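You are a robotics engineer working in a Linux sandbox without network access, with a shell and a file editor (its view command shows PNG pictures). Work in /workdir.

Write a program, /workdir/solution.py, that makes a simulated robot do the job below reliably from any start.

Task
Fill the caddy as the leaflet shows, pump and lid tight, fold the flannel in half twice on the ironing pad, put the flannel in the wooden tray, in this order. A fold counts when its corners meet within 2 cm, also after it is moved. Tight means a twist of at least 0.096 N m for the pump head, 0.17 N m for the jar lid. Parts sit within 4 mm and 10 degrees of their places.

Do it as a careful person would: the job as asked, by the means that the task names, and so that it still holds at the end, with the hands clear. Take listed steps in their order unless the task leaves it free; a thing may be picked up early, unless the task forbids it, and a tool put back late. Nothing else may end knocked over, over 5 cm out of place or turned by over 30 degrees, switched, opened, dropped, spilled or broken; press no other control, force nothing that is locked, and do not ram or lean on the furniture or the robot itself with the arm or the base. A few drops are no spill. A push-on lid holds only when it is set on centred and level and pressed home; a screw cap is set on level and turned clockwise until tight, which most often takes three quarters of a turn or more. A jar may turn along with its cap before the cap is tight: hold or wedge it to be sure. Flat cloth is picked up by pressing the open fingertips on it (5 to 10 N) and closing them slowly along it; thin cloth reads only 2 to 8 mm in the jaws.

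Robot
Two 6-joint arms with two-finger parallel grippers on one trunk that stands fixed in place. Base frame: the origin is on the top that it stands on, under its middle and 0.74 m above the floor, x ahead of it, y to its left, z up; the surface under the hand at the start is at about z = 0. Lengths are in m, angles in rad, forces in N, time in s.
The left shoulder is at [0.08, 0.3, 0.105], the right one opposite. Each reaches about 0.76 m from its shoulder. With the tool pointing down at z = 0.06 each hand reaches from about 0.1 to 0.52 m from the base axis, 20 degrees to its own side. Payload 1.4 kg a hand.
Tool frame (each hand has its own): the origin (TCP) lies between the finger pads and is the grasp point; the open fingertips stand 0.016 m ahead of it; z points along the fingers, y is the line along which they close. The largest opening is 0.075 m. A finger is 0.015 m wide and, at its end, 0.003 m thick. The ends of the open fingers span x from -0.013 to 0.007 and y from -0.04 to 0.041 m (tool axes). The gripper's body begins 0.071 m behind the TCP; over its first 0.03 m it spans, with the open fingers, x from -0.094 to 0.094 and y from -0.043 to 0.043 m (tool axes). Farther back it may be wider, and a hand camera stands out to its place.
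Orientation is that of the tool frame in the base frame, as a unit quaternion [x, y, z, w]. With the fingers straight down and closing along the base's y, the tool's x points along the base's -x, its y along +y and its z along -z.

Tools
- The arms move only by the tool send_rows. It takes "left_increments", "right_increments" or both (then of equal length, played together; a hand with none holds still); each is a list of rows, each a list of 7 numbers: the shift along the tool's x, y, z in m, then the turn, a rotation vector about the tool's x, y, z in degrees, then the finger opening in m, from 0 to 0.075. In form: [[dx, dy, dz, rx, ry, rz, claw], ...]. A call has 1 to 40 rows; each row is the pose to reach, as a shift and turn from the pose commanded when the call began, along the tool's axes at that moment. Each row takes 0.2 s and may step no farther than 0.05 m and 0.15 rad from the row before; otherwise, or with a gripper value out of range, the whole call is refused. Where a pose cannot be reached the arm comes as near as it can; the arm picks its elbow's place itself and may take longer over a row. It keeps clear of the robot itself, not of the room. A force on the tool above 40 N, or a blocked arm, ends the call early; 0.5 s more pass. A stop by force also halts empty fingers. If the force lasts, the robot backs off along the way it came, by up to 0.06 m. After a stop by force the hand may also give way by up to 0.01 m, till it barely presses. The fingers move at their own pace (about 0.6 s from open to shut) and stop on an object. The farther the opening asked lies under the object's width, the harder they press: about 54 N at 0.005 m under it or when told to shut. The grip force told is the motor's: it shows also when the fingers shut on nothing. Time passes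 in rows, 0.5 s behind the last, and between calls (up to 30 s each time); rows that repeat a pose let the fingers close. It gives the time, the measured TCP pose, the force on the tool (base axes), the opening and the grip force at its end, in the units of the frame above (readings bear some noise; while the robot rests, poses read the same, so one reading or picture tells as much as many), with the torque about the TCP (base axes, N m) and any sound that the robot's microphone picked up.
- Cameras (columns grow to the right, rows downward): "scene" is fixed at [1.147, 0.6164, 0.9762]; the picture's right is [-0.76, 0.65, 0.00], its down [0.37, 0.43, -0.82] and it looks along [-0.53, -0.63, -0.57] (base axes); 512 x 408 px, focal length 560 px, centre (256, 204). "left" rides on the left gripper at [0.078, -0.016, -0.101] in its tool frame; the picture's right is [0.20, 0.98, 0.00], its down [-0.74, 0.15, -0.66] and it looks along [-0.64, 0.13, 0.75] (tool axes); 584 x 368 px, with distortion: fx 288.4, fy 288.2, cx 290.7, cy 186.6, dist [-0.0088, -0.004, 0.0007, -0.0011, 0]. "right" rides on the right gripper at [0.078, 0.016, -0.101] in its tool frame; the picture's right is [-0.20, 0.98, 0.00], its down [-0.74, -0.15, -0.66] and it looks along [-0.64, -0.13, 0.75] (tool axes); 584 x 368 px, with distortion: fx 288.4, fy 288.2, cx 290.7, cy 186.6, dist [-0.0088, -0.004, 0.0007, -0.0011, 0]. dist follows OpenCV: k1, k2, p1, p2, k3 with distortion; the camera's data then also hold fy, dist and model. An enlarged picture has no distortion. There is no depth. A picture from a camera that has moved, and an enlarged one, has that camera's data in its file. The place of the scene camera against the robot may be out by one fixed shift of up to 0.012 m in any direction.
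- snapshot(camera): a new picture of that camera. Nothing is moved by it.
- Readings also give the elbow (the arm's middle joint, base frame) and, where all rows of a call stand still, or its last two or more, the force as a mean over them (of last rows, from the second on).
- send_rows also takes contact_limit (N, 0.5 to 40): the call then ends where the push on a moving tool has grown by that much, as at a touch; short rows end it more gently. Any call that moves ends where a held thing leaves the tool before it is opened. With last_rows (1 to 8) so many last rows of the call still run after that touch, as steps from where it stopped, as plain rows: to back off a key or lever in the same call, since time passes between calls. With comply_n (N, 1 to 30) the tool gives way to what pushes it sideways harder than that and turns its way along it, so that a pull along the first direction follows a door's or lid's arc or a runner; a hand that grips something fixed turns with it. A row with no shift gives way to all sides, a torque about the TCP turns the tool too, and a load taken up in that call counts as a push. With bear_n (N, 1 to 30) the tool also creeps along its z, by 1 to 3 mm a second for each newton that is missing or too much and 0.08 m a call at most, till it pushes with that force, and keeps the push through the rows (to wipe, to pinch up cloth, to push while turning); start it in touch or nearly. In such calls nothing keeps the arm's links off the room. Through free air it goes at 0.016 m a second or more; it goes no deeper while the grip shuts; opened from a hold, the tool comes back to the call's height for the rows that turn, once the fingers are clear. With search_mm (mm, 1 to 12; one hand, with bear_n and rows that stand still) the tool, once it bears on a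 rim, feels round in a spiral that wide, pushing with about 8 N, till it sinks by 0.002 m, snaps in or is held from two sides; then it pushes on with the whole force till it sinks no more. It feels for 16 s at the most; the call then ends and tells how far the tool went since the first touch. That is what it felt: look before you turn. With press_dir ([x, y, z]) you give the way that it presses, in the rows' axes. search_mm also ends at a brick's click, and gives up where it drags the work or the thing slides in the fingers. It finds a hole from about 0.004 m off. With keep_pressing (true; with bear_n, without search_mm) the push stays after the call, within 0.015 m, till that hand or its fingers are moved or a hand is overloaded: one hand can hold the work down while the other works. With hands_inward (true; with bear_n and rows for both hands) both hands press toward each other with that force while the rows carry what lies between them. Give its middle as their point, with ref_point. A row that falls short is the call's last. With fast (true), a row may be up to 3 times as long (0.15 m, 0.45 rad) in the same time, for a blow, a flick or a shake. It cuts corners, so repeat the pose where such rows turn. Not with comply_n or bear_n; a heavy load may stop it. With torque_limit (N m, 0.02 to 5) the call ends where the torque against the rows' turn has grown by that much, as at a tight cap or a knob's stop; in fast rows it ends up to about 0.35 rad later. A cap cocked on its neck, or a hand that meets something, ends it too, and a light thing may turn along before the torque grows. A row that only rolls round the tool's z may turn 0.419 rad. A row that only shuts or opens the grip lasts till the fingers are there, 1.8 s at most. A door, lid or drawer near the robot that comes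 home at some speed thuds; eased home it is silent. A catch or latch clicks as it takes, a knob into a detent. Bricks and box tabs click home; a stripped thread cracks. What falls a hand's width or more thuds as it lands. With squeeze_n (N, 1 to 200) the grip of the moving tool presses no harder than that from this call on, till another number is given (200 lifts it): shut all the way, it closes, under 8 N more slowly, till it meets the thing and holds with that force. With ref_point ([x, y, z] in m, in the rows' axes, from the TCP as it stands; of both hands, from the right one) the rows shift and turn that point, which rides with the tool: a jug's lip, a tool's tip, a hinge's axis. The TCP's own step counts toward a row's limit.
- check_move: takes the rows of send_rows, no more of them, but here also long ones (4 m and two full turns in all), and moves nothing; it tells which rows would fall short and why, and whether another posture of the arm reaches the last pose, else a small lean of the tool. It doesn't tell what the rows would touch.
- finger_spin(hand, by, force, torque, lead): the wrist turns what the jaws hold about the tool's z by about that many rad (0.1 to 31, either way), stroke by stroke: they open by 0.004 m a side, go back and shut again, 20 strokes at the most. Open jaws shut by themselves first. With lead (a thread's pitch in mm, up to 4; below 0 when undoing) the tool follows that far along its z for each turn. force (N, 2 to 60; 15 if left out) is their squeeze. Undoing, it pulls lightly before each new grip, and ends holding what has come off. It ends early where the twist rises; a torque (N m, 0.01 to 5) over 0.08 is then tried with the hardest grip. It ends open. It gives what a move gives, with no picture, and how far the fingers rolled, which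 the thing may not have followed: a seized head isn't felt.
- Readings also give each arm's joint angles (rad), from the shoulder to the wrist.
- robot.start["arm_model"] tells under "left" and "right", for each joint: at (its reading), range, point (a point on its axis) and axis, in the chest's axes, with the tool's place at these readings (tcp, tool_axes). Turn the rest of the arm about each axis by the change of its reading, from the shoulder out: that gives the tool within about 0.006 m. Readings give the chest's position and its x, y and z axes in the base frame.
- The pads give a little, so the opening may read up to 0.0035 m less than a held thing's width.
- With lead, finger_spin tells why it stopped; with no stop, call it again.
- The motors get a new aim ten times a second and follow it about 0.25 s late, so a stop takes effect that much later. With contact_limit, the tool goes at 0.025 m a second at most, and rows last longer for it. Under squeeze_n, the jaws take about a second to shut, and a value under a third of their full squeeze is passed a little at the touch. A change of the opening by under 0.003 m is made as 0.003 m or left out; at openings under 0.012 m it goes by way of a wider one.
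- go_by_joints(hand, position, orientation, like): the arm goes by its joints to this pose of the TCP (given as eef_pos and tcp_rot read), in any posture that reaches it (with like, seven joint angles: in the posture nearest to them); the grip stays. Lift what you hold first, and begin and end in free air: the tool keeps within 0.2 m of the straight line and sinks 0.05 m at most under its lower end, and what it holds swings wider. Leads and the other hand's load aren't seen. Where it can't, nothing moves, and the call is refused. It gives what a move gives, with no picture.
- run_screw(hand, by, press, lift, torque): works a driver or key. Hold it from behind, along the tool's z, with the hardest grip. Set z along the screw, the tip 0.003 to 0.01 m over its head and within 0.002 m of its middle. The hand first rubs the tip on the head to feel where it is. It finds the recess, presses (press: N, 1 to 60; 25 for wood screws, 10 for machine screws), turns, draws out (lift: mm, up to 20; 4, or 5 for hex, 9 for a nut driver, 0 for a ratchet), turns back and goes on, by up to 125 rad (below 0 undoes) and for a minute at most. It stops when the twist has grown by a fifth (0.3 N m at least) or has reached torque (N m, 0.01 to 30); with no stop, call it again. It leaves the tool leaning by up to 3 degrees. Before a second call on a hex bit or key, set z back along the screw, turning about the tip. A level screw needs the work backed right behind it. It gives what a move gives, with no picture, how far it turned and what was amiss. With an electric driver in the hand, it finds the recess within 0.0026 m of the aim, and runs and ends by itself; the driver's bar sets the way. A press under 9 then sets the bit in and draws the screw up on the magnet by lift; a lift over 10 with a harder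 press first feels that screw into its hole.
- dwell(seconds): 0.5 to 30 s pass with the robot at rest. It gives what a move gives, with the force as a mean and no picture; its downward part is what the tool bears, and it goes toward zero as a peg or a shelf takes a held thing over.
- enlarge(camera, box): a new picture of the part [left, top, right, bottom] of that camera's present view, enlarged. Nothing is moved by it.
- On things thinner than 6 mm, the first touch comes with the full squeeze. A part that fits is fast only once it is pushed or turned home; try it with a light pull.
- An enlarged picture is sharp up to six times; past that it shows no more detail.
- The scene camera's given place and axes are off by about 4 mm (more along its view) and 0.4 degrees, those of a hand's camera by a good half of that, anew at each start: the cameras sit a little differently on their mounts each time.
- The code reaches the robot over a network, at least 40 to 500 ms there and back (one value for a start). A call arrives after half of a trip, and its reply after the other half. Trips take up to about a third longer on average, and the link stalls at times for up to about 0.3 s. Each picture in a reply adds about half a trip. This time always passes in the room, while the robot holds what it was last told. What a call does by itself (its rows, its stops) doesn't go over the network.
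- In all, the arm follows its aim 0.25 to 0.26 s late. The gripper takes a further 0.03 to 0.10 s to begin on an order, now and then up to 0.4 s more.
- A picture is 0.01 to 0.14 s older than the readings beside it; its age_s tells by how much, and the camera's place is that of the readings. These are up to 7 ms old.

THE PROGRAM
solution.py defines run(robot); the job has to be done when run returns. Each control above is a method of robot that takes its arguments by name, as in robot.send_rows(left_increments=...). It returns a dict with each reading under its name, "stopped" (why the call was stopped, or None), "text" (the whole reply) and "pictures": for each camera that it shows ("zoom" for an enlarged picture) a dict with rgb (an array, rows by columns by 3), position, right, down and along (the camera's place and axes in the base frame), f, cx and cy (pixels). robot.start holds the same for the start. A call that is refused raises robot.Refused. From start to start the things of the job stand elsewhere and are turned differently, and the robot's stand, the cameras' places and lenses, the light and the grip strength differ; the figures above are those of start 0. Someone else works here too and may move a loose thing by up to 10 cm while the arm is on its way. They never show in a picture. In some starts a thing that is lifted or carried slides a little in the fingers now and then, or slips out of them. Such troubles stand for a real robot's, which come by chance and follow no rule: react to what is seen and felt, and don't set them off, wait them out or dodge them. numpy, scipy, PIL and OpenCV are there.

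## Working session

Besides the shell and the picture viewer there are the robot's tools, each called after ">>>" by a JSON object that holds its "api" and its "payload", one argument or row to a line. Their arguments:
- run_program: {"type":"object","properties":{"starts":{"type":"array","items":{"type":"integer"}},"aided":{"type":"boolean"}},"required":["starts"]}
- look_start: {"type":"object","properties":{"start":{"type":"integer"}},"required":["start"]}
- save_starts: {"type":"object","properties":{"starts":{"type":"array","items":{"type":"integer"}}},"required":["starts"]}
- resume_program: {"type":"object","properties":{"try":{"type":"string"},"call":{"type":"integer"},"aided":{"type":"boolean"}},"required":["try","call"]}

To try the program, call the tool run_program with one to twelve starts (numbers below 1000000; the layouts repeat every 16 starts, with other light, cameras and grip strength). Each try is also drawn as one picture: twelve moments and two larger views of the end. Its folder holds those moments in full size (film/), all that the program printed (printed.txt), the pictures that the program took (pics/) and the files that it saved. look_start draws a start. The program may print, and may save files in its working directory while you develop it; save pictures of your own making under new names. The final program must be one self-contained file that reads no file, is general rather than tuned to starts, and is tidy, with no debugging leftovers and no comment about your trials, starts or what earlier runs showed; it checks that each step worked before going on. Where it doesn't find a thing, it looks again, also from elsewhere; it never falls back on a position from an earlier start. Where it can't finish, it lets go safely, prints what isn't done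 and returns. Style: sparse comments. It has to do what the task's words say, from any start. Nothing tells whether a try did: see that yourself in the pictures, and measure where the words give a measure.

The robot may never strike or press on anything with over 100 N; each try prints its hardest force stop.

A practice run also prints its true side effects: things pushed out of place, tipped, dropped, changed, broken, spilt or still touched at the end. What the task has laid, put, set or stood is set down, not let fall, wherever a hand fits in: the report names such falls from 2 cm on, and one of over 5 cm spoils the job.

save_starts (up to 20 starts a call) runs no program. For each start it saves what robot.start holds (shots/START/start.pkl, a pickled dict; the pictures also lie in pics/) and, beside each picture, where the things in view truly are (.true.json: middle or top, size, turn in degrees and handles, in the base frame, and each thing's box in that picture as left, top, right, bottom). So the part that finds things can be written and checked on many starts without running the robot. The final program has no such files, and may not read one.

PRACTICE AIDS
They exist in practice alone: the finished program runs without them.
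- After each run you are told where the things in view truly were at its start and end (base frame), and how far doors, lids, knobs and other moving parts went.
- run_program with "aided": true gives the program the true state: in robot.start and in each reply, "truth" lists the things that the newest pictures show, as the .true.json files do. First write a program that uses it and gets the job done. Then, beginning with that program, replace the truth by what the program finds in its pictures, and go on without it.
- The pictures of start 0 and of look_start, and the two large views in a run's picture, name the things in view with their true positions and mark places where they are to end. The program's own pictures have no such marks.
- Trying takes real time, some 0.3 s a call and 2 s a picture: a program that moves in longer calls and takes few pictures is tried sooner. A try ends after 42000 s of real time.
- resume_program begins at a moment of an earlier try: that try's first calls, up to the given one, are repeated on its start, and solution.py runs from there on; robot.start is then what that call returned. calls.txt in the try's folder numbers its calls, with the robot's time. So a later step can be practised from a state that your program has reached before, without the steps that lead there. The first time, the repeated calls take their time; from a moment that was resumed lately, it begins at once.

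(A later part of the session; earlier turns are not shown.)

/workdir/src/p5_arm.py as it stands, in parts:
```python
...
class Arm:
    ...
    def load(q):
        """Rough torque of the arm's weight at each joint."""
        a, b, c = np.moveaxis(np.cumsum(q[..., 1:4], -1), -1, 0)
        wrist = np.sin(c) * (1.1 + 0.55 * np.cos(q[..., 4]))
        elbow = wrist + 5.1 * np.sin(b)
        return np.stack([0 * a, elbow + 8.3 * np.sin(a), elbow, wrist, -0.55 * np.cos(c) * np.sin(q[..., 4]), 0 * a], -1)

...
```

```bash
cd /workdir; cut -c1-230 runs/009_start1/log.txt | sed -n 1,260p | grep -v '^.\{0,12\}look#' | cut -c1-200 | head -190
```

```text
[0 0] > survey
[3 12]    send_rows 15 {} r p[ 259.4 -341.8  177.8] F[ 1.9 -1.9  0.7] M[0.02 0.   0.04] w75.0 g0  
[7 12] > find_nozzle
[7 12] < find_nozzle 0.16711255346543435 cpu 0.8
[7 12] < survey None cpu 9.3
[7 12] CKPT 7 survey
[7 12] > install bottle
[7 12] > plan bottle
[7 12] < plan Grip(m11.4 pitch22 yaw-105 side0 way[0. 0. 1.]) None cpu 0.2
[7 12] > grasp bottle
[8 19]    send_rows 19 {} r p[ 260.7 -788.   113.3] F[-2.8  4.4 -2.4] M[ 0.   -0.03  0.01] w62.0 g0  
[11 22]    send_rows 2 {} r p[ 263.3 -802.6   95.6] F[-0.4  1.1 -0.1] M[0.04 0.05 0.01] w62.0 g0  
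[14 25]    send_rows 6 {} r p[ 259.4 -797.1   71.9] F[ 0.8 -2.4  0.6] M[0.02 0.02 0.01] w62.0 g0  
[15 26]    send_rows 1 {} r p[ 259.  -796.7   75.2] F[-4.   9.1 -1.7] M[-0.08 -0.01 -0.02] w62.0 g0  
[16 27]    send_rows 1 {} r p[ 260.6 -797.4   79.1] F[-0.5  1.8 -1.6] M[ 0.   -0.02  0.03] w62.0 g0  
[17 28]    send_rows 1 {} r p[ 261.6 -797.7   79.2] F[-1.7  2.5 -1.3] M[-0.02 -0.03 -0.01] w62.0 g0  
[18 29]    send_rows 2 {'squeeze_n': 40} r p[ 262.1 -797.9   78.6] F[0.  0.3 1.2] M[ 0.01 -0.07  0.03] w49.0 g36  
[18 29] < grasp True cpu 1.9
[19 31]    send_rows 4 {} r p[ 261.5 -796.9   96.3] F[-1.8  4.4 -2.5] M[-0.04  0.    0.  ] w49.0 g36  
[19 31] > bring bottle 0.012
[20 33]    send_rows 9 {} r p[ 154.4 -784.3  104.8] F[-1.1  5.5 -3.7] M[-0.08  0.   -0.04] w49.0 g36  
[23 35]    send_rows 2 {} r p[ 153.2 -784.6  101.8] F[ 1.8 -7.2  0.3] M[ 0.01  0.   -0.05] w49.0 g36  
[26 37]    send_rows 1 {} r p[ 154.4 -784.3  101.4] F[ 0.2 -0.8 -1.1] M[ 0.02 -0.04 -0.03] w49.0 g37  
[27 38]    send_rows 1 {} r p[ 154.4 -785.   101.8] F[ 0.8 -4.2  0.2] M[ 0.08 -0.05 -0.01] w49.0 g36  
[28 39]    send_rows 1 {} r p[ 154.7 -784.4   98.7] F[ 0.5 -1.9 -1.8] M[-0.02 -0.03 -0.01] w49.0 g36  
[29 40]    send_rows 1 {} r p[ 154.  -784.5   99. ] F[ 0.2  1.2 -2. ] M[-0.08  0.01 -0.04] w49.0 g37  
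[30 40]    send_rows 1 {} r p[ 153.9 -784.1   99.3] F[ 1.1  0.8 -2.6] M[-0.02 -0.05  0.01] w49.0 g36  
[31 41]    send_rows 1 {} r p[ 154.6 -783.6  100.1] F[ 0.4  0.1 -2.1] M[-0.03 -0.01  0.  ] w49.0 g36  
[34 43]    send_rows 1 {} r p[ 155.  -784.2  103.9] F[ 1.9 -5.3  0. ] M[ 0.03  0.   -0.01] w49.0 g36  
[35 44]    send_rows 1 {} r p[ 155.5 -783.3   99.7] F[ 0.3 -1.6 -1.6] M[-0.01  0.02 -0.03] w49.0 g36  
[36 45]    send_rows 1 {} r p[ 155.6 -783.4   98.1] F[-0.3 -2.4 -0.5] M[0.02 0.01 0.04] w49.0 g36  
[37 46]    send_rows 1 {} r p[ 155.3 -783.3   98.4] F[-0.9  2.5 -3.6] M[-0.06 -0.01 -0.01] w49.0 g36  
[38 46]    send_rows 1 {} r p[ 155.3 -783.1   99.4] F[ 0.   1.1 -2.7] M[ 0.02 -0.02  0.  ] w49.0 g36  
[39 47]    send_rows 1 {} r p[ 154.4 -783.5  102.6] F[ 2.  -7.3  1.2] M[ 0.02  0.03 -0.03] w49.0 g36  
[42 49]    send_rows 1 {} r p[ 155.3 -783.2  102.2] F[ 0.6  1.3 -1.6] M[ 0.    0.   -0.04] w49.0 g36  
[43 50]    send_rows 1 {} r p[ 155.3 -783.8  104.6] F[-1.6  6.8 -2.5] M[-0.04 -0.01 -0.04] w49.0 g36  
[44 51]    send_rows 1 {} r p[ 155.  -784.   103.8] F[ 1.3 -2.1  1.7] M[ 0.04 -0.01 -0.05] w49.0 g36  
[45 52]    send_rows 1 {} r p[ 156.5 -782.5   99.5] F[-1.8  8.3 -3.3] M[-0.08 -0.02  0.  ] w49.0 g36  
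[46 53]    send_rows 1 {} r p[ 155.3 -783.8  100.4] F[ 0.8  0.3 -0.9] M[-0.04 -0.01 -0.02] w49.0 g36  
[47 55]    send_rows 8 {'contact_limit': 9} r p[ 155.4 -785.1   85.9] F[-0.1 -1.   1.2] M[ 0.12 -0.04 -0.03] w49.0 g36  
[47 55] < bring 0.0003237461434155266 cpu 1.1
[47 55] CKPT 47 bring
[47 55] > release bottle caddy
[48 56]    send_rows 2 {} r p[ 155.5 -785.    85.9] F[0.  0.3 0.1] M[0.07 0.02 0.  ] w56.9 g0  
[49 58]    send_rows 6 {} r p[ 156.4 -787.3  135.5] F[-0.7  2.2 -1.1] M[ 0.02 -0.05  0.01] w56.9 g0  
[51 58] < release None cpu 0.2
[51 58] < install None cpu 3.5
[51 58] CKPT 51 install
[51 58] > plan pump
[51 58] < plan Grip(m8.6 pitch38 yaw-15 side0 way[0. 0. 1.]) None cpu 0.1
[51 58] > grasp pump
[52 64]    send_rows 19 {} r p[ 265.1 -722.5  140.6] F[-1.7  5.  -1.8] M[ 0.01 -0.07 -0.04] w43.0 g0  
[55 66]    send_rows 4 {} r p[ 269.9 -721.2  111.7] F[-0.1 -1.8  1.1] M[0.05 0.01 0.02] w43.0 g0  
[58 69]    send_rows 7 {} r p[ 268.7 -720.4   93.2] F[ 0.  -1.   1.9] M[ 0.04 -0.02 -0.04] w43.0 g0  
[59 70]    send_rows 1 {} r p[ 269.3 -719.8   92.3] F[ 0.   0.5 -0.3] M[0.01 0.   0.02] w43.0 g0  
[60 71]    send_rows 1 {} r p[ 268.8 -719.3   91.7] F[-0.8  0.8  0.1] M[-0.03 -0.03 -0.01] w43.0 g0  
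[61 72]    send_rows 2 {'squeeze_n': 35} r p[ 269.  -717.8   91.9] F[ 1.4  0.3 -0.5] M[ 0.01  0.03 -0.02] w30.2 g31  
[61 72] < grasp True cpu 0.8
[62 74]    send_rows 6 {} r p[ 269.3 -716.2  142.3] F[ 0.4  1.7 -2.4] M[-0.07  0.01  0.01] w30.2 g31  
[62 74] > sweep pump True
[62 74] < sweep 2.443460952792061 Grip(m8.6 pitch38 yaw-15 side0 way[0. 0. 1.]) cpu 0.0
[62 74] > bring pump 0.058
[63 77]    send_rows 11 {} r p[ 156.3 -795.3  217.8] F[-0.4 -0.1 -0.3] M[-0.22  0.    0.01] w30.2 g30  right hand out of reach, approached as far as the arm can: row 11 (row 11: joint 4 at its end (1 
[66 80]    send_rows 7 {} r p[ 145.8 -776.9  182.1] F[ 0.6 -2.4  1. ] M[ 0.03  0.01 -0.04] w30.2 g30  
[69 86]    send_rows 2 {} r p[ 145.5 -787.1  190.9] F[-0.1  7.1 -4.9] M[ 0.01 -0.02 -0.07] w30.2 g30  
[70 86]    send_rows 1 {} r p[ 145.8 -788.4  191. ] F[-0.2  4.6 -2.8] M[-0.01  0.03 -0.02] w30.2 g31  
[71 87]    send_rows 1 {} r p[ 145.7 -789.1  188.8] F[ 0.1 -1.9  1. ] M[ 0.02 -0.01  0.  ] w30.2 g31  
[72 88]    send_rows 1 {} r p[ 145.7 -789.1  188.6] F[-0.2 -0.7  0.3] M[0.02 0.02 0.  ] w30.2 g30  
[73 89]    send_rows 1 {} r p[ 144.4 -789.5  188.5] F[ 0.3  0.7 -0.7] M[-0.01 -0.01 -0.01] w30.2 g30  
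[74 90]    send_rows 1 {} r p[ 144.1 -788.9  190. ] F[-0.1  7.4 -4.3] M[-0.04 -0.03 -0.01] w30.2 g31  
[77 92]    send_rows 1 {} r p[ 145.1 -788.8  183. ] F[ 0.2 -3.3  1.5] M[ 0.05 -0.04 -0.02] w30.2 g31  
[78 93]    send_rows 1 {} r p[ 144.8 -788.6  192.5] F[ 0.4  8.8 -5.3] M[-0.03 -0.01 -0.05] w30.2 g31  
[79 94]    send_rows 1 {} r p[ 145.9 -788.8  185.6] F[ 0.1 -0.9  1.6] M[ 0.01 -0.01  0.  ] w30.2 g31  
[80 94]    send_rows 1 {} r p[ 146.1 -788.3  188.1] F[ 0.4  7.4 -4.3] M[-0.03  0.03 -0.09] w30.2 g31  
[81 95]    send_rows 1 {} r p[ 143.8 -788.3  189.4] F[ 1.4  8.2 -4.7] M[-0.09  0.   -0.06] w30.2 g31  
[82 96]    send_rows 1 {} r p[ 145.6 -788.7  190.4] F[-0.8 -3.7  1.8] M[0.03 0.01 0.02] w30.2 g31  
[85 98]    send_rows 1 {} r p[ 146.4 -788.2  189.2] F[-0.6  2.  -1.2] M[-0.05  0.07  0.  ] w30.2 g30  
[86 99]    send_rows 1 {} r p[ 148.3 -788.1  187.6] F[ 0.7  3.  -2.9] M[-0.03 -0.01 -0.01] w30.2 g30  
[87 100]    send_rows 1 {} r p[ 147.9 -788.7  189.3] F[-0.3  2.9 -1.6] M[-0.03 -0.02  0.04] w30.2 g31  
[88 101]    send_rows 1 {} r p[ 147.8 -788.2  188.5] F[-0.3 -7.9  3.4] M[0.05 0.01 0.02] w30.2 g30  
[89 102]    send_rows 1 {} r p[ 147.1 -788.5  187.8] F[-0.5 -1.4  0.7] M[ 0.01 -0.02 -0.03] w30.2 g30  
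[90 103]    send_rows 23 {'contact_limit': 9} r p[ 147.6 -788.4  180.3] F[-0.7  1.3 -1.5] M[-0.03 -0.01  0.01] w30.2 g31 stopped in row 4 (right hand): the force on the tool changed by as much as was 
[90 103] < bring 0.05321522086551739 cpu 5.0
[90 103] CKPT 90 bring
[92 103] bottle[ 180 -767   55] y113 t0 jar[ 275 -604   21] y82 t0 head[ 187 -766  141] y98 t2 lid[ 382 -774    7] y91 t0 caddy[ 180 -665    9] y90 t0 leaflet[ -60 -607  133] y81 t0
[93 111]    send_rows 24 {'bear_n': 6, 'torque_limit': 0.25, 'press_dir': [0.61, 0.14, 0.78]} r p[ 161.6 -786.4  140.2] F[-1.5  4.4  9.2] M[0.32 0.16 0.09] w29.9 g30  
[95 111] TURNED 139 of 140 h 17.7 bottle[ 181 -768   55] y109 t0 jar[ 275 -604   21] y82 t0 head[ 175 -778  101] y-42 t7 lid[ 382 -774    7] y91 t0 caddy[ 180 -665    9] y90 t0 leaflet[ -60 -607  133]
[95 111] > release pump bottle
[96 115]    send_rows 2 {} r p[ 168.  -782.5  105.9] F[ 0.9 -0.9  1.2] M[0.02 0.11 0.06] w69.9 g0  
[97 117]    send_rows 6 {} r p[ 178.2 -810.3  151.7] F[ 1.2 -2.9 -0.2] M[-0.54 -0.16 -0.04] w69.9 g0  
[99 117] < release None cpu 3.4
[99 117] bottle[ 182 -771   57] y109 t4 jar[ 275 -604   21] y82 t0 head[ 178 -782   98] y-39 t27 lid[ 382 -774    7] y91 t0 caddy[ 180 -665    9] y90 t0 leaflet[ -60 -607  133] y81 t0
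[99 117] CKPT 99 first stroke
[99 117] > install jar
[99 117] > plan jar
[99 117] < plan Grip(m11.2 pitch22 yaw-142 side0 way[0. 0. 1.]) None cpu 0.3
[99 117] > grasp jar
[100 124]    send_rows 9 {} r p[ 250.9 -584.4   96.8] F[ 1.4 -2.6  1.3] M[0.01 0.05 0.01] w60.8 g0  
[102 124] < grasp False cpu 3.3
[102 124] > plan jar
[102 124] < plan Grip(m10.8 pitch30 yaw-120 side0 way[0. 0. 1.]) None cpu 0.4
[102 124] > grasp jar
[103 130]    send_rows 7 {} r p[ 265.9 -613.1   88.9] F[ 0.3 -0.7  0.6] M[ 0.   -0.03  0.04] w60.8 g0  
[106 134]    send_rows 4 {} r p[ 266.8 -614.    62.6] F[ 1.  -0.8  1.3] M[ 0.01 -0.01  0.02] w60.8 g0  
[109 138]    send_rows 6 {} r p[ 266.6 -615.4   46. ] F[ 1.7 -1.7  1.1] M[ 0.06 -0.04  0.04] w60.8 g0  
[110 138]    send_rows 1 {} r p[ 263.4 -614.1   42.7] F[-3.2  2.4 -0.5] M[-0.04 -0.03  0.02] w60.8 g0  
[111 140]    send_rows 2 {'squeeze_n': 40} r p[ 262.9 -613.9   42.8] F[1.5 0.2 1.7] M[ 0.01 -0.01  0.01] w49.1 g36  
[111 140] < grasp True cpu 3.1
[112 141]    send_rows 4 {} r p[ 260.6 -612.    54.2] F[ 0.9 -0.4 -1.4] M[-0.01  0.   -0.06] w49.1 g36  
[112 141] > bring jar 0.012
[113 144]    send_rows 10 {} r p[ 157.1 -711.7   88.4] F[-1.   2.  -0.9] M[ 0.01 -0.03 -0.09] w49.1 g36  
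[116 147]    send_rows 5 {} r p[ 156.9 -711.7   73.1] F[ 0.8 -1.7 -1.2] M[0.01 0.05 0.02] w49.1 g36  
[119 148]    send_rows 1 {} r p[ 155.8 -715.2   74.2] F[-0.3  0.6 -1.9] M[ 0.02 -0.04 -0.02] w49.1 g36  
[120 150]    send_rows 1 {} r p[ 154.8 -714.5   74.3] F[-0.5  3.1 -1.1] M[-0.02  0.03  0.03] w49.1 g36  
[121 150]    send_rows 1 {} r p[ 155.  -714.2   73. ] F[ 0.6  1.  -1.4] M[ 0.01 -0.01 -0.02] w49.1 g36  
[122 151]    send_rows 1 {} r p[ 154.9 -712.2   70.3] F[ 0.1  0.9 -1.9] M[-0.04 -0.03  0.  ] w49.1 g36  
[123 152]    send_rows 1 {} r p[ 155.7 -713.5   70.6] F[-0.4  0.6 -1.5] M[0.04 0.03 0.01] w49.1 g36  
[124 153]    send_rows 1 {} r p[ 156.1 -713.3   70.5] F[ 0.1  0.3 -1.1] M[-0.01 -0.01 -0.02] w49.1 g36  
[127 155]    send_rows 1 {} r p[ 157.3 -713.3   73.1] F[-0.8  1.2 -1.3] M[-0.03 -0.02  0.05] w49.1 g36  
[128 156]    send_rows 1 {} r p[ 157.  -713.3   71. ] F[-0.5  0.7 -0.8] M[ 0.02 -0.01  0.07] w49.1 g36  
[131 157]    send_rows 1 {} r p[ 158.  -713.8   71.3] F[-1.5  1.5 -1.2] M[ 0.   -0.02  0.03] w49.1 g36  
[132 158]    send_rows 1 {} r p[ 157.5 -714.    71.4] F[-2.2  3.1 -2. ] M[-0.02 -0.02 -0.02] w49.1 g37  
[133 159]    send_rows 1 {} r p[ 158.5 -713.5   71.1] F[-1.7  4.8 -1.9] M[-0.02 -0.05  0.03] w49.1 g36  
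[134 160]    send_rows 1 {} r p[ 158.  -713.5   71.4] F[-0.6  0.5 -1.2] M[-0.04 -0.03 -0.01] w49.1 g36  
[135 161]    send_rows 1 {} r p[ 157.9 -713.5   71.3] F[ 0.  -0.6 -2.1] M[-0.01  0.    0.02] w49.1 g36  
[136 162]    send_rows 1 {} r p[ 157.7 -711.8   69.5] F[ 1.2 -5.2 -0.2] M[ 0.06 -0.06  0.  ] w49.1 g36  
[137 164]    send_rows 8 {'contact_limit': 9} r p[ 158.2 -712.8   58.1] F[-0.8 -1.2  0. ] M[ 0.06 -0.01  0.04] w49.1 g36  
[137 164] < bring 0.00197688630361863 cpu 1.5
[137 164] CKPT 137 bring
[137 164] > release jar caddy
[138 165]    send_rows 2 {} r p[ 158.3 -713.5   58. ] F[-1.   2.8 -0.4] M[ 0.   -0.03  0.07] w57.1 g0  
[139 167]    send_rows 6 {} r p[ 159.1 -714.2  102.1] F[-0.7  0.3 -1.5] M[ 0.   -0.01  0.02] w57.1 g0  
[141 167] < release None cpu 0.3
[141 167] < install None cpu 8.9
[141 167] CKPT 141 install
[141 167] > plan lid
[141 167] < plan Grip(m9.1 pitch30 yaw-82 side0 way[0. 0. 1.]) None cpu 0.3
[141 167] > grasp lid
[142 171]    send_rows 12 {} r p[ 361.8 -790.5   89.1] F[-4.8  6.4 -2.1] M[-0.03 -0.01  0.05] w64.1 g0  
[145 174]    send_rows 4 {} r p[ 365.1 -792.    59.2] F[ 0.3 -1.2  0.9] M[0.02 0.04 0.04] w64.1 g0  
[148 176]    send_rows 6 {} r p[ 364.4 -790.8   40.1] F[ 1.4 -2.4  1.8] M[ 0.06 -0.09  0.04] w64.0 g0  
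[149 177]    send_rows 1 {} r p[ 364.5 -791.2   41.1] F[ 5.3 -6.8  0.9] M[0.05 0.09 0.02] w64.1 g0  
[150 178]    send_rows 1 {} r p[ 364.3 -790.9   40.1] F[ 1.2 -2.7 -0.7] M[-0.02  0.02  0.02] w64.1 g0  
[151 179]    send_rows 1 {} r p[ 363.  -789.8   46.1] F[ 4.4 -4.6 -0.5] M[ 0.03  0.07 -0.02] w64.1 g0  
[152 180]    send_rows 2 {'squeeze_n': 40} r p[ 365.  -788.    46.3] F[-1.6  1.6 -0.5] M[ 0.   -0.01  0.  ] w51.0 g36  
[152 180] < grasp True cpu 0.6
[153 182]    send_rows 4 {} r p[ 366.2 -786.5   69.8] F[-6.5  7.3 -2.3] M[-0.07 -0.02  0.05] w51.0 g36  
[153 182] > sweep lid True
[153 182] < sweep 1.658062789394613 Grip(m7.8 pitch30 yaw-35 side0 way[0. 0. 1.]) cpu 0.0
[153 182] > bring lid 0.01
[154 186]    send_rows 17 {} r p[ 148.5 -716.5  108.7] F[-0.7  3.3  0.7] M[ 0.    0.02 -0.03] w51.0 g36  
[157 189]    send_rows 5 {} r p[ 149.2 -721.4   96. ] F[0.7 1.  0.4] M[-0.01  0.   -0.02] w51.0 g36  
[160 190]    send_rows 1 {} r p[ 148.9 -721.3   90.9] F[ 0.7 -0.1  0.8] M[0.02 0.01 0.01] w51.0 g36  
[161 191]    send_rows 1 {} r p[ 147.7 -720.8   90.3] F[-0.5  1.2 -1.7] M[-0.02  0.03 -0.01] w51.0 g36  
[162 192]    send_rows 1 {} r p[ 148.5 -721.9   91.3] F[-0.9 -1.5  0.5] M[0.01 0.02 0.06] w51.0 g36  
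[163 193]    send_rows 1 {} r p[ 147.  -722.8   91.4] F[-0.8  1.8 -0.6] M[ 0.   -0.01  0.03] w51.0 g36  
[164 194]    send_rows 1 {} r p[ 145.9 -722.1   90.8] F[ 0.4 -1.5 -0.1] M[ 0.05 -0.02 -0.01] w51.0 g36  
[165 195]    send_rows 1 {} r p[ 147.9 -721.4   90.8] F[-0.3 -3.1  0.5] M[0.06 0.01 0.02] w51.0 g37  
[168 197]    send_rows 1 {} r p[ 147.4 -721.3   90. ] F[-0.1 -1.7 -1.2] M[0.01 0.01 0.  ] w51.0 g36  
[169 198]    send_rows 1 {} r p[ 147.9 -721.8   90.4] F[-0.2 -5.4  1.2] M[-0.04 -0.02  0.02] w51.0 g36  
[170 198]    send_rows 1 {} r p[ 148.2 -722.    91. ] F[ 0.3 -1.9 -0.2] M[-0.01 -0.01  0.01] w51.0 g36  
[171 199]    send_rows 1 {} r p[ 148.4 -721.9   91. ] F[ 0.2 -1.6 -0.5] M[-0.01 -0.02  0.03] w51.0 g36  
[172 200]    send_rows 1 {} r p[ 147.6 -720.7   90.6] F[-0.6  2.1 -2.2] M[-0.05  0.01  0.02] w51.0 g36  
[173 201]    send_rows 1 {} r p[ 148.  -720.6   91.3] F[-0.4  1.3  0.2] M[-0.05  0.01 -0.02] w51.0 g37  
[176 203]    send_rows 1 {} r p[ 148.4 -722.    93. ] F[ 0.2 -4.1  1.7] M[0.06 0.03 0.04] w51.0 g36  
[177 204]    send_rows 1 {} r p[ 148.8 -721.3   92.2] F[ 0.1 -1.   0.1] M[0.02 0.01 0.03] w51.0 g36  
[178 206]    send_rows 7 {'contact_limit': 9} r p[ 149.3 -721.8   84.1] F[-0.3  0.3  3. ] M[ 0.12 -0.01 -0.01] w51.0 g36  
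[178 206] < bring 0.005199239953196683 cpu 1.7
[178 206] CKPT 178 bring
[180 206] bottle[ 181 -767   55] y109 t0 jar[ 180 -702   28] y105 t2 head[ 176 -774   97] y-43 t23 lid[ 180 -701   50] y138 t2 caddy[ 180 -665    9] y90 t0 leaflet[ -60 -607  133] y81 t0
[181 211]    send_rows 16 {'bear_n': 6, 'torque_limit': 0.25, 'press_dir': [0.56, 0.16, 0.81]} r p[ 163.4 -717.4   78.2] F[0.1 0.1 9. ] M[0.14 0.03 0.08] w51.0 g36  
[183 211] TURNED 94 of 95 h 3.4 bottle[ 181 -768   55] y109 t0 jar[ 180 -703   27] y101 t1 head[ 176 -774   97] y-43 t23 lid[ 180 -703   49] y44 t1 caddy[ 180 -665    9] y90 t0 leaflet[ -60 -607  133]
[183 211] > release lid jar
[184 214]    send_rows 2 {} r p[ 162.4 -715.    66.2] F[-0.1  1.1  1.8] M[0.03 0.08 0.  ] w61.9 g0  
[185 216]    send_rows 6 {} r p[ 163.6 -715.3   96.9] F[-0.5  0.4 -0.1] M[-0.04 -0.01 -0.03] w61.9 g0  
[187 216] < release None cpu 1.4
[187 216] bottle[ 181 -768   55] y109 t0 jar[ 180 -703   27] y101 t0 head[ 176 -775   97] y-43 t23 lid[ 180 -703   49] y44 t0 caddy[ 180 -665    9] y90 t0 leaflet[ -60 -607  133] y81 t0
[187 216] CKPT 187 first stroke
```

```bash
cd /workdir; ls runs | tr '\n' ' '; ls runs/002*/ runs/002*/pics | head -60 | tr '\n' ' '; cat runs/009_start1/printed.txt | tail -30; ls *.png *.jpg 2>/dev/null
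```

```text
002_start3 003_start3 004_start3 005_start0 005_start2 005_start8 005_start9 006_start2 007_start16 007_start17 007_start18 007_start20 007_start22 007_start25 007_start26 007_start28 007_start30 007_start31 008_start2 009_start1 009_start3 010_start3 011_start1 012_start1 013_start1 014_start0 014_start1 014_start2 014_start3 015_start0 015_start1 015_start2 015_start3 015_start4 015_start5 016_start0 016_start1 016_start2 016_start3 016_start4 016_start5 017_start0 017_start1 017_start10 017_start11 017_start2 017_start3 017_start4 017_start5 017_start6 017_start7 017_start8 017_start9 018_start0 018_start1 018_start10 018_start11 018_start2 018_start3 018_start4 018_start5 018_start6 018_start7 018_start8 018_start9 019_start0 019_start1 019_start10 019_start11 019_start2 019_start3 019_start4 019_start5 019_start6 019_start7 019_start8 019_start9 020_start0 020_start1 020_start10 020_start11 020_start2 020_start3 020_start4 020_start5 020_start6 020_start7 020_start8 020_start9 021_start6 022_start6 023_start0 023_start1 023_start10 023_start11 023_start2 023_start3 023_start4 023_start5 023_start6 023_start7 023_start8 023_start9 024_start0 024_start1 024_start2 024_start3 024_start4 024_start5 024_start7 024_start9 025_start0 025_start1 025_start10 025_start11 025_start2 025_start3 025_start4 025_start5 025_start6 025_start7 025_start8 025_start9 026_start0 026_start1 026_start10 026_start11 026_start2 026_start3 026_start4 026_start5 026_start6 026_start7 026_start8 026_start9 027_start0 027_start1 027_start10 027_start11 027_start2 027_start3 027_start4 027_start5 027_start6 027_start7 027_start8 027_start9 028_start33 028_start36 028_start37 028_start38 028_start39 028_start40 028_start41 028_start42 028_start43 028_start44 028_start46 028_start47 029_start48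 029_start49 029_start50 029_start51 029_start52 029_start53 029_start54 029_start55 029_start57 029_start58 029_start60 029_start63 030_start49 030_start50 030_start67 030_start68 030_start70 030_start73 030_start75 030_start76 030_start77 030_start79 runs/002_start3/: calls.txt film film.png pics printed.txt solution.py  runs/002_start3/pics: 000_left.json 000_left.png 000_right.json 000_right.png 000_scene.json 000_scene.png 
```

```bash
cd /workdir; ls runs/003_start3/pics runs/004_start3/pics | tr '\n' ' '; ls -la start0/pics; du -sh runs; df -h /workdir | tail -1
```

```text
runs/003_start3/pics: 000_left.json 000_left.png 000_right.json 000_right.png 000_scene.json 000_scene.png 005_zoom.json 005_zoom.png 006_zoom.json 006_zoom.png 007_zoom.json 007_zoom.png 008_zoom.json 008_zoom.png 009_zoom.json 009_zoom.png 010_zoom.json 010_zoom.png 011_zoom.json 011_zoom.png  runs/004_start3/pics: 000_left.json 000_left.png 000_right.json 000_right.png 000_scene.json 000_scene.png 004_right.json 004_right.png 007_right.json 007_right.png 009_right.json 009_right.png 011_right.json 011_right.png 014_right.json 014_right.png 016_right.json 016_right.png 018_right.json 018_right.png 021_right.json 021_right.png 023_right.json 023_right.png 025_right.json 025_right.png 027_right.json 027_right.png 030_right.json 030_right.png 032_right.json 032_right.png 035_zoom.json 035_zoom.png 037_zoom.json 037_zoom.png 040_zoom.json 040_zoom.png 042_zoom.json 042_zoom.png 043_right.json 043_right.png 044_zoom.json 044_zoom.png 045_zoom.json 045_zoom.png 046_zoom.json 046_zoom.png 047_zoom.json 047_zoom.png total 948
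drwxr-xr-x 2 agent agent   4096 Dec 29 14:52 .
drwxr-xr-x 3 agent agent   4096 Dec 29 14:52 ..
-rw-r--r-- 1 agent agent    274 Jan  1  1970 000_left.json
-rw-r--r-- 1 agent agent 278888 Jan  1  1970 000_left.png
-rw-r--r-- 1 agent agent    279 Jan  1  1970 000_right.json
-rw-r--r-- 1 agent agent 311602 Jan  1  1970 000_right.png
-rw-r--r-- 1 agent agent    196 Jan  1  1970 000_scene.json
-rw-r--r-- 1 agent agent 348166 Jan  1  1970 000_scene.png
3.9G	runs
/dev/vda        252G  5.5G   76G   7% /
```

```bash
cd /workdir; python -c "
import cv2,numpy as np
ims=[cv2.imread('runs/003_start3/pics/%03d_zoom.png'%k) for k in (5,6,7,8,9,10)]
cv2.imwrite('dev/v.png',np.vstack([np.hstack(ims[:3]),np.hstack(ims[3:])]))"
```

```text
(no output)
```

View /workdir/dev/v.png

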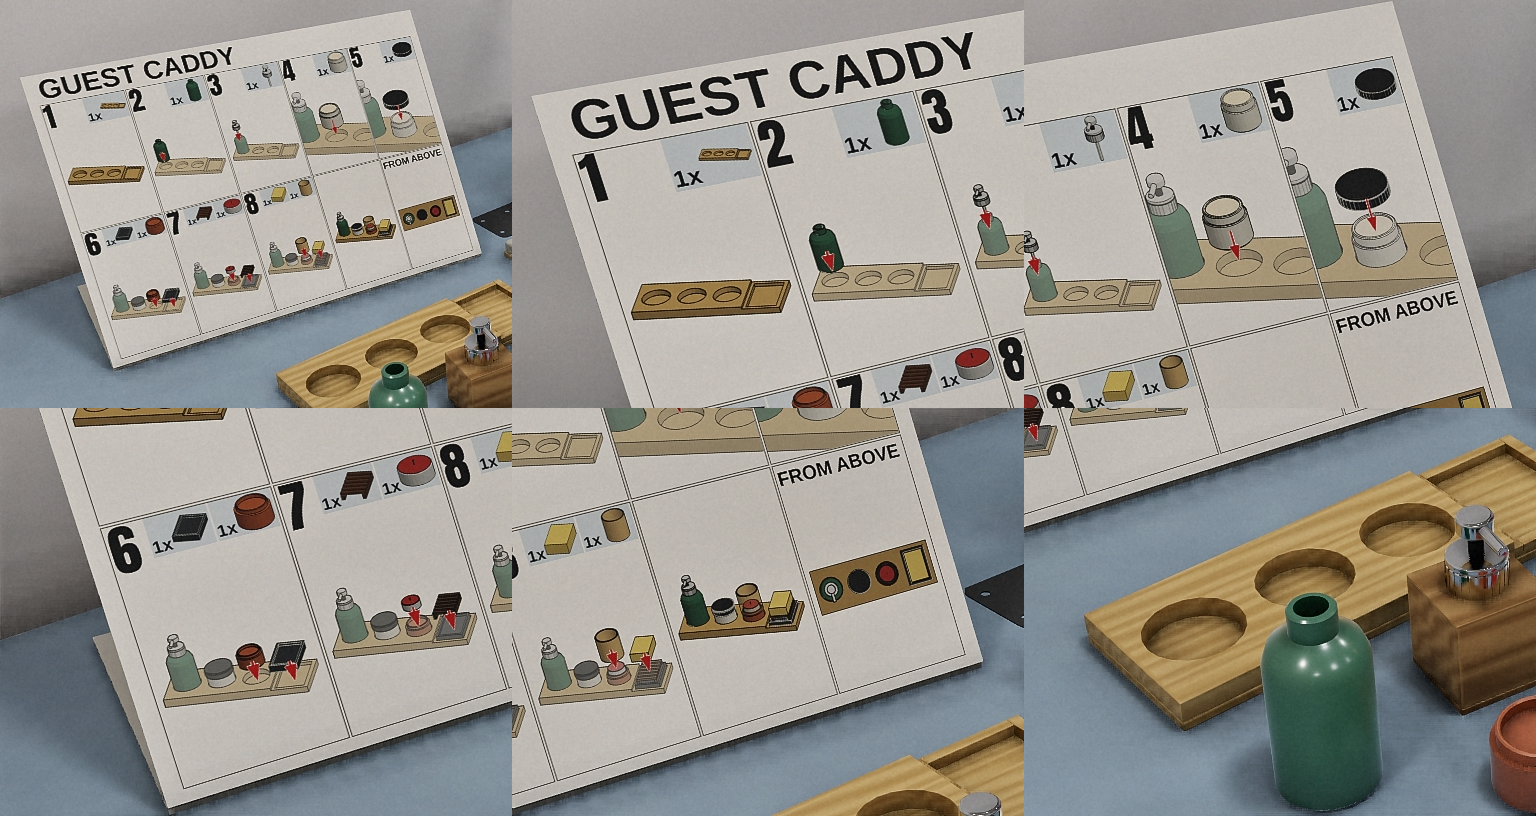

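```bash
cd /workdir; python -c "
import pickle
d=pickle.load(open('runs/009_start1/ckpt187.pkl','rb'))
for n,t in d['S']['truth'].items():
    if any(k in n for k in ('lid','pump','jar','bottle','caddy')): print(t)
"; tail -12 runs/009_start1/calls.txt | cut -c1-300; cat dev/xb.py | head -60
```

```text
{'name': 'dispenser bottle', 'centre': [0.181, -0.768, 0.055], 'size': [0.05, 0.05, 0.098], 'yaw': 109.0, 'tilt': 0, 'foot_top_z': [0.006, 0.104]}
{'name': 'hand cream jar', 'centre': [0.18, -0.703, 0.027], 'size': [0.05, 0.05, 0.042], 'yaw': 101.0, 'tilt': 0, 'foot_top_z': [0.006, 0.048]}
{'name': 'pump head', 'centre': [0.176, -0.775, 0.097], 'size': [0.031, 0.044, 0.087], 'yaw': -43.0, 'tilt': 23, 'foot_top_z': [0.046, 0.147]}
{'name': 'jar lid', 'centre': [0.18, -0.703, 0.049], 'size': [0.052, 0.052, 0.014], 'yaw': 44.0, 'tilt': 0, 'foot_top_z': [0.042, 0.056]}
{'name': 'bamboo caddy', 'centre': [0.18, -0.665, 0.009], 'size': [0.276, 0.096, 0.018], 'yaw': 90.0, 'tilt': 0, 'foot_top_z': [0.0, 0.018]}
{'name': 'caddy leaflet', 'centre': [-0.06, -0.607, 0.133], 'size': [0.42, 0.193, 0.265], 'yaw': 81.0, 'tilt': 0, 'foot_top_z': [0.0, 0.265]}
{'name': 'pump block', 'centre': [0.295, -0.696, 0.027], 'size': [0.052, 0.052, 0.054], 'yaw': 98.0, 'tilt': 0, 'foot_top_z': [0.0, 0.054]}
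176 202.8 s send_rows
177 203.7 s send_rows
178 205.8 s send_rows
179 206.0 s enlarge
180 206.2 s snapshot
181 210.6 s send_rows
182 210.8 s enlarge
183 211.1 s snapshot
184 213.9 s send_rows
185 215.8 s send_rows
186 216.0 s enlarge
187 216.3 s snapshot
def fold1_mid(eyes,R,L,inset=.04,low=.014,lean=15,off=.001,w=.07,tilt=(0,32)):
    u,v=axes();A=(R,L);yaw=heading(u)-90
    for a,s,(i,j),b in zip(A,(1,-1),((0,3),(1,2)),tilt):
        c=corners();m=(c[i]+c[j])/2+s*inset*v+off*u;m[2]=.025
        if s<0: m=m+((tip(R)-m)@u)*u
        nip(eyes,a,ctool(m,yaw,0,b),w,6)
    shot(eyes,'pinched');c=corners();log('@ halves',I([(c[i]-tip(a))@u for a,k in zip(A,((0,3),(1,2))) for i in k]))
    lift0(A,.025*Z);P=place_of(eyes.world['pad']);m=(tip(R)+tip(L))/2;half=(tip(L)-tip(R))@v/2+.001;m=m*[1,1,0]+((P-m)@u)*u+.02*v
    K=lambda s,z,a:[posed(leaned(ctool(m,yaw,0,b),u,a),m+s*u+k*half*v+(.022+z)*Z) for k,b in zip((-1,1),tilt)]
    go=lambda ks,st:move(A,list(zip(*[K(*k) for k in ks])),st)
    go([(0,.09,15),(.01,.145,35),(.04,.145,40)],.015);shot(eyes,'hung',m+.04*u,.19,.18);log('@ hung',rel1(u,v),'tilt',[round(np.degrees(np.arcsin(-a.pose[:3,2]@v))) for a in A])
    go([(.03,.12,40),(-.035,.085,35),(-.07,.045,(35+lean)/2),(-.085,low,lean)],.011);shot(eyes,'laid');log('@ laid',rel1(u,v))
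    open_up(A,.035,[[-.02*a.pose[:3,2],-.03*a.pose[:3,2]+.04*Z] for a in A]);L.go(ctool([.25,.3,.12],0));shot(eyes,'fold1');ckpt(eyes)
    log('@ FOLD1 mid',rel1(u,v))
def fold1_near(eyes,R,L,depth=.045,D=.055,lean=40,inset=.04,low=.042):
    u,v=axes();A=(R,L);yaw=heading(u);d=unit(u+v)
    c=corners();c[:,2]=.025;w=D+.012;p=c[1]-(D-w/2)*d
    nip(eyes,L,ctool(p,yaw-45,0,least_pitch(L,p,yaw-45,0,.25)),w,6,-d)
    c=corners();c[:,2]=.025;w=depth+.012;p=c[0]+inset*v-(depth-w/2)*u
    nip(eyes,R,posed(leaned(ctool(p,yaw-90),-u,3),p),w,6,-u)
    lift0(A,.012*Z);move(A,[[shift(.035*u+.008*Z+.012*v)@a.pose] for a in A],.012);shot(eyes,'pinched')
    c=corners();v=unit((c[2]-c[3])*[1,1,0]);u=np.cross(v,Z);yaw=heading(u);c[:,2]=0
    H=[(.282-(tip(a)-c[i])@u,(tip(a)-c[i])@v) for a,i in zip(A,(3,2))];log('@ held',I(H))
    Q=[c[i]+h[0]*u+h[1]*v+low*Z for h,i in zip(H,(3,2))]
    G=[posed(leaned(ctool(Q[0],yaw-90),u,lean),Q[0]),posed(leaned(ctool(Q[1],yaw-135),unit(u-v),lean),Q[1])]
    move(A,[[shift(-.02*u+.015*Z)@a.pose] for a in A],.012)
    move(A,[arc(a.pose,g,.07,6) for a,g in zip(A,G)]);both_settle(A,G);shot(eyes,'hung');shot(eyes,'laid')
    log('@ tips',I([tip(a)-q for a,q in zip(A,Q)]),[round(180-np.degrees(tilt_of(a.pose))) for a in A])
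    open_up(A,.03,[[-.03*a.pose[:3,2],-.045*a.pose[:3,2]+.03*Z] for a in A]);L.go(ctool([.25,.3,.12],0));shot(eyes,'fold1');ckpt(eyes)
    log('@ FOLD1 near',rel1(u,v))
def strip():
    "corners: right end (low, top), left end (low, top); u toward the open edge"
    c=corners();v=unit((c[1]+c[2]-c[0]-c[3])*[1,1,0]);u=np.cross(v,Z);mid=carry(to_map(),np.array([STATE['truth']['flannel']['centre']]))[0]
    return c,u,v,np.sign((c.mean(0)-mid)@u)
def fold2_lean(eyes,R,depth=.05,over=.005,lean=45,off=.05,low=.05,force=8):
    c,u,v,s=strip();c[:,2]=.031;a=(c[1]+c[2])/2;w=min(depth+.012+abs((c[1]-c[2])@v)/2,.075);p=a-s*off*u-(depth-w/2)*v
    nip(eyes,R,posed(leaned(level_tool(R,p,v),-v,6),p),w,force,-v)
    side=np.clip(.31-(p[0]-s*.02),0,.04)
    lift0((R,),.012*Z);move((R,),[[shift(.06*v+.01*Z)@R.pose]],.012);shot(eyes,'pinch2')
    c=corners();b=(c[0]+c[3])/2*[1,1,0]+low*Z
    held=.282-(tip(R)-b)@v;log('@ EDGE held',I([held,(tip(R)-a)@u]));q=b-s*off*u+(held-over)*v
    move((R,),[[shift(-.02*v+.015*Z)@R.pose]],.012)
    B=posed(leaned(ctool(q,heading(u)),v,lean),q)
    move((R,),[arc(R.pose,B,.07,6)]);both_settle((R,),[B]);shot(eyes,'laid2');log('@ tip',I(tip(R)-q),'lean %.0f'%np.degrees(np.arcsin(R.pose[:3,2]@v)))
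    back=-R.pose[:3,2];open_up((R,),.03,[[.03*back,.06*back+.01*Z,.07*back+.04*Z]]);shot(eyes,'fold2');log('@ FOLD2',relm(u,v),worst());ckpt(eyes)
    return u,v,s
def carry_edge(eyes,R,u,v,s,depth,lam,off=.045,lean=20):
    c=corners();before=(c-c.mean(0));a=c.mean(0);a=a+((c@v).min()-a@v)*v;w=min(depth+.01,.075);p=a-s*off*u+(depth-w/2)*v;p[2]=.025+w/2*np.sin(lam*DEG)
    nip(eyes,R,posed(leaned(ctool(p,heading(u)),v,lam),p),w,8,v);shot(eyes,'pinch3',tip(R),.1,.05);T=R.pose;lift0((R,),.03*Z)
    tray=eyes.world['tray'];rot=wrap(yaw_of(tray)-heading(u)*DEG,np.pi/2);Q=turn(Z,rot)[:3,:3];d=Q@v;h=.16
    q=place_of(tray)*[1,1,0]+s*(.07-off)*(Q@u);K=lambda x,z,a:posed(leaned(ctool(q,heading(Q@u)),d,a),q+x*d+z*Z)
    move((R,),[[posed(leaned(T,v,15),tips(T)*[1,1,0]+.05*v+.11*Z),posed(leaned(T,v,15),tips(T)*[1,1,0]+.1*v+h*Z),K(.045,h,35)]],.018);shot(eyes,'hung',q,.15,.15);log('@ hung',relm(Q@u,d))
    move((R,),[[K(.045,.12,35),K(.01,.08,35),K(-.022,.045,(35+lean)/2),K(-.035,.022,lean)]],.011);shot(eyes,'down',q,.15,.05)
    back=-R.pose[:3,2];open_up((R,),.05,[[.03*back,.05*back+.04*Z]]);shot(eyes,'tray',q,.15,.05);c=corners();after=(c-c.mean(0))@Q
    log('@ CARRY',depth,lam,'change',I([[(after-before)[i]@u,(after-before)[i]@v] for i in (3,0,1,2)]),'z',I(c[[3,0,1,2],2]),worst())
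def experiment(robot):
    world,eyes,R,L=quick(robot);V=variant()
    (fold1_mid,fold1_near)[V%2](eyes,R,L)
    u,v,s=fold2_lean(eyes,R)
    carry_edge(eyes,R,u,v,s,(.045,.06)[V//2%2],(10,18,26)[V//4%3])
```

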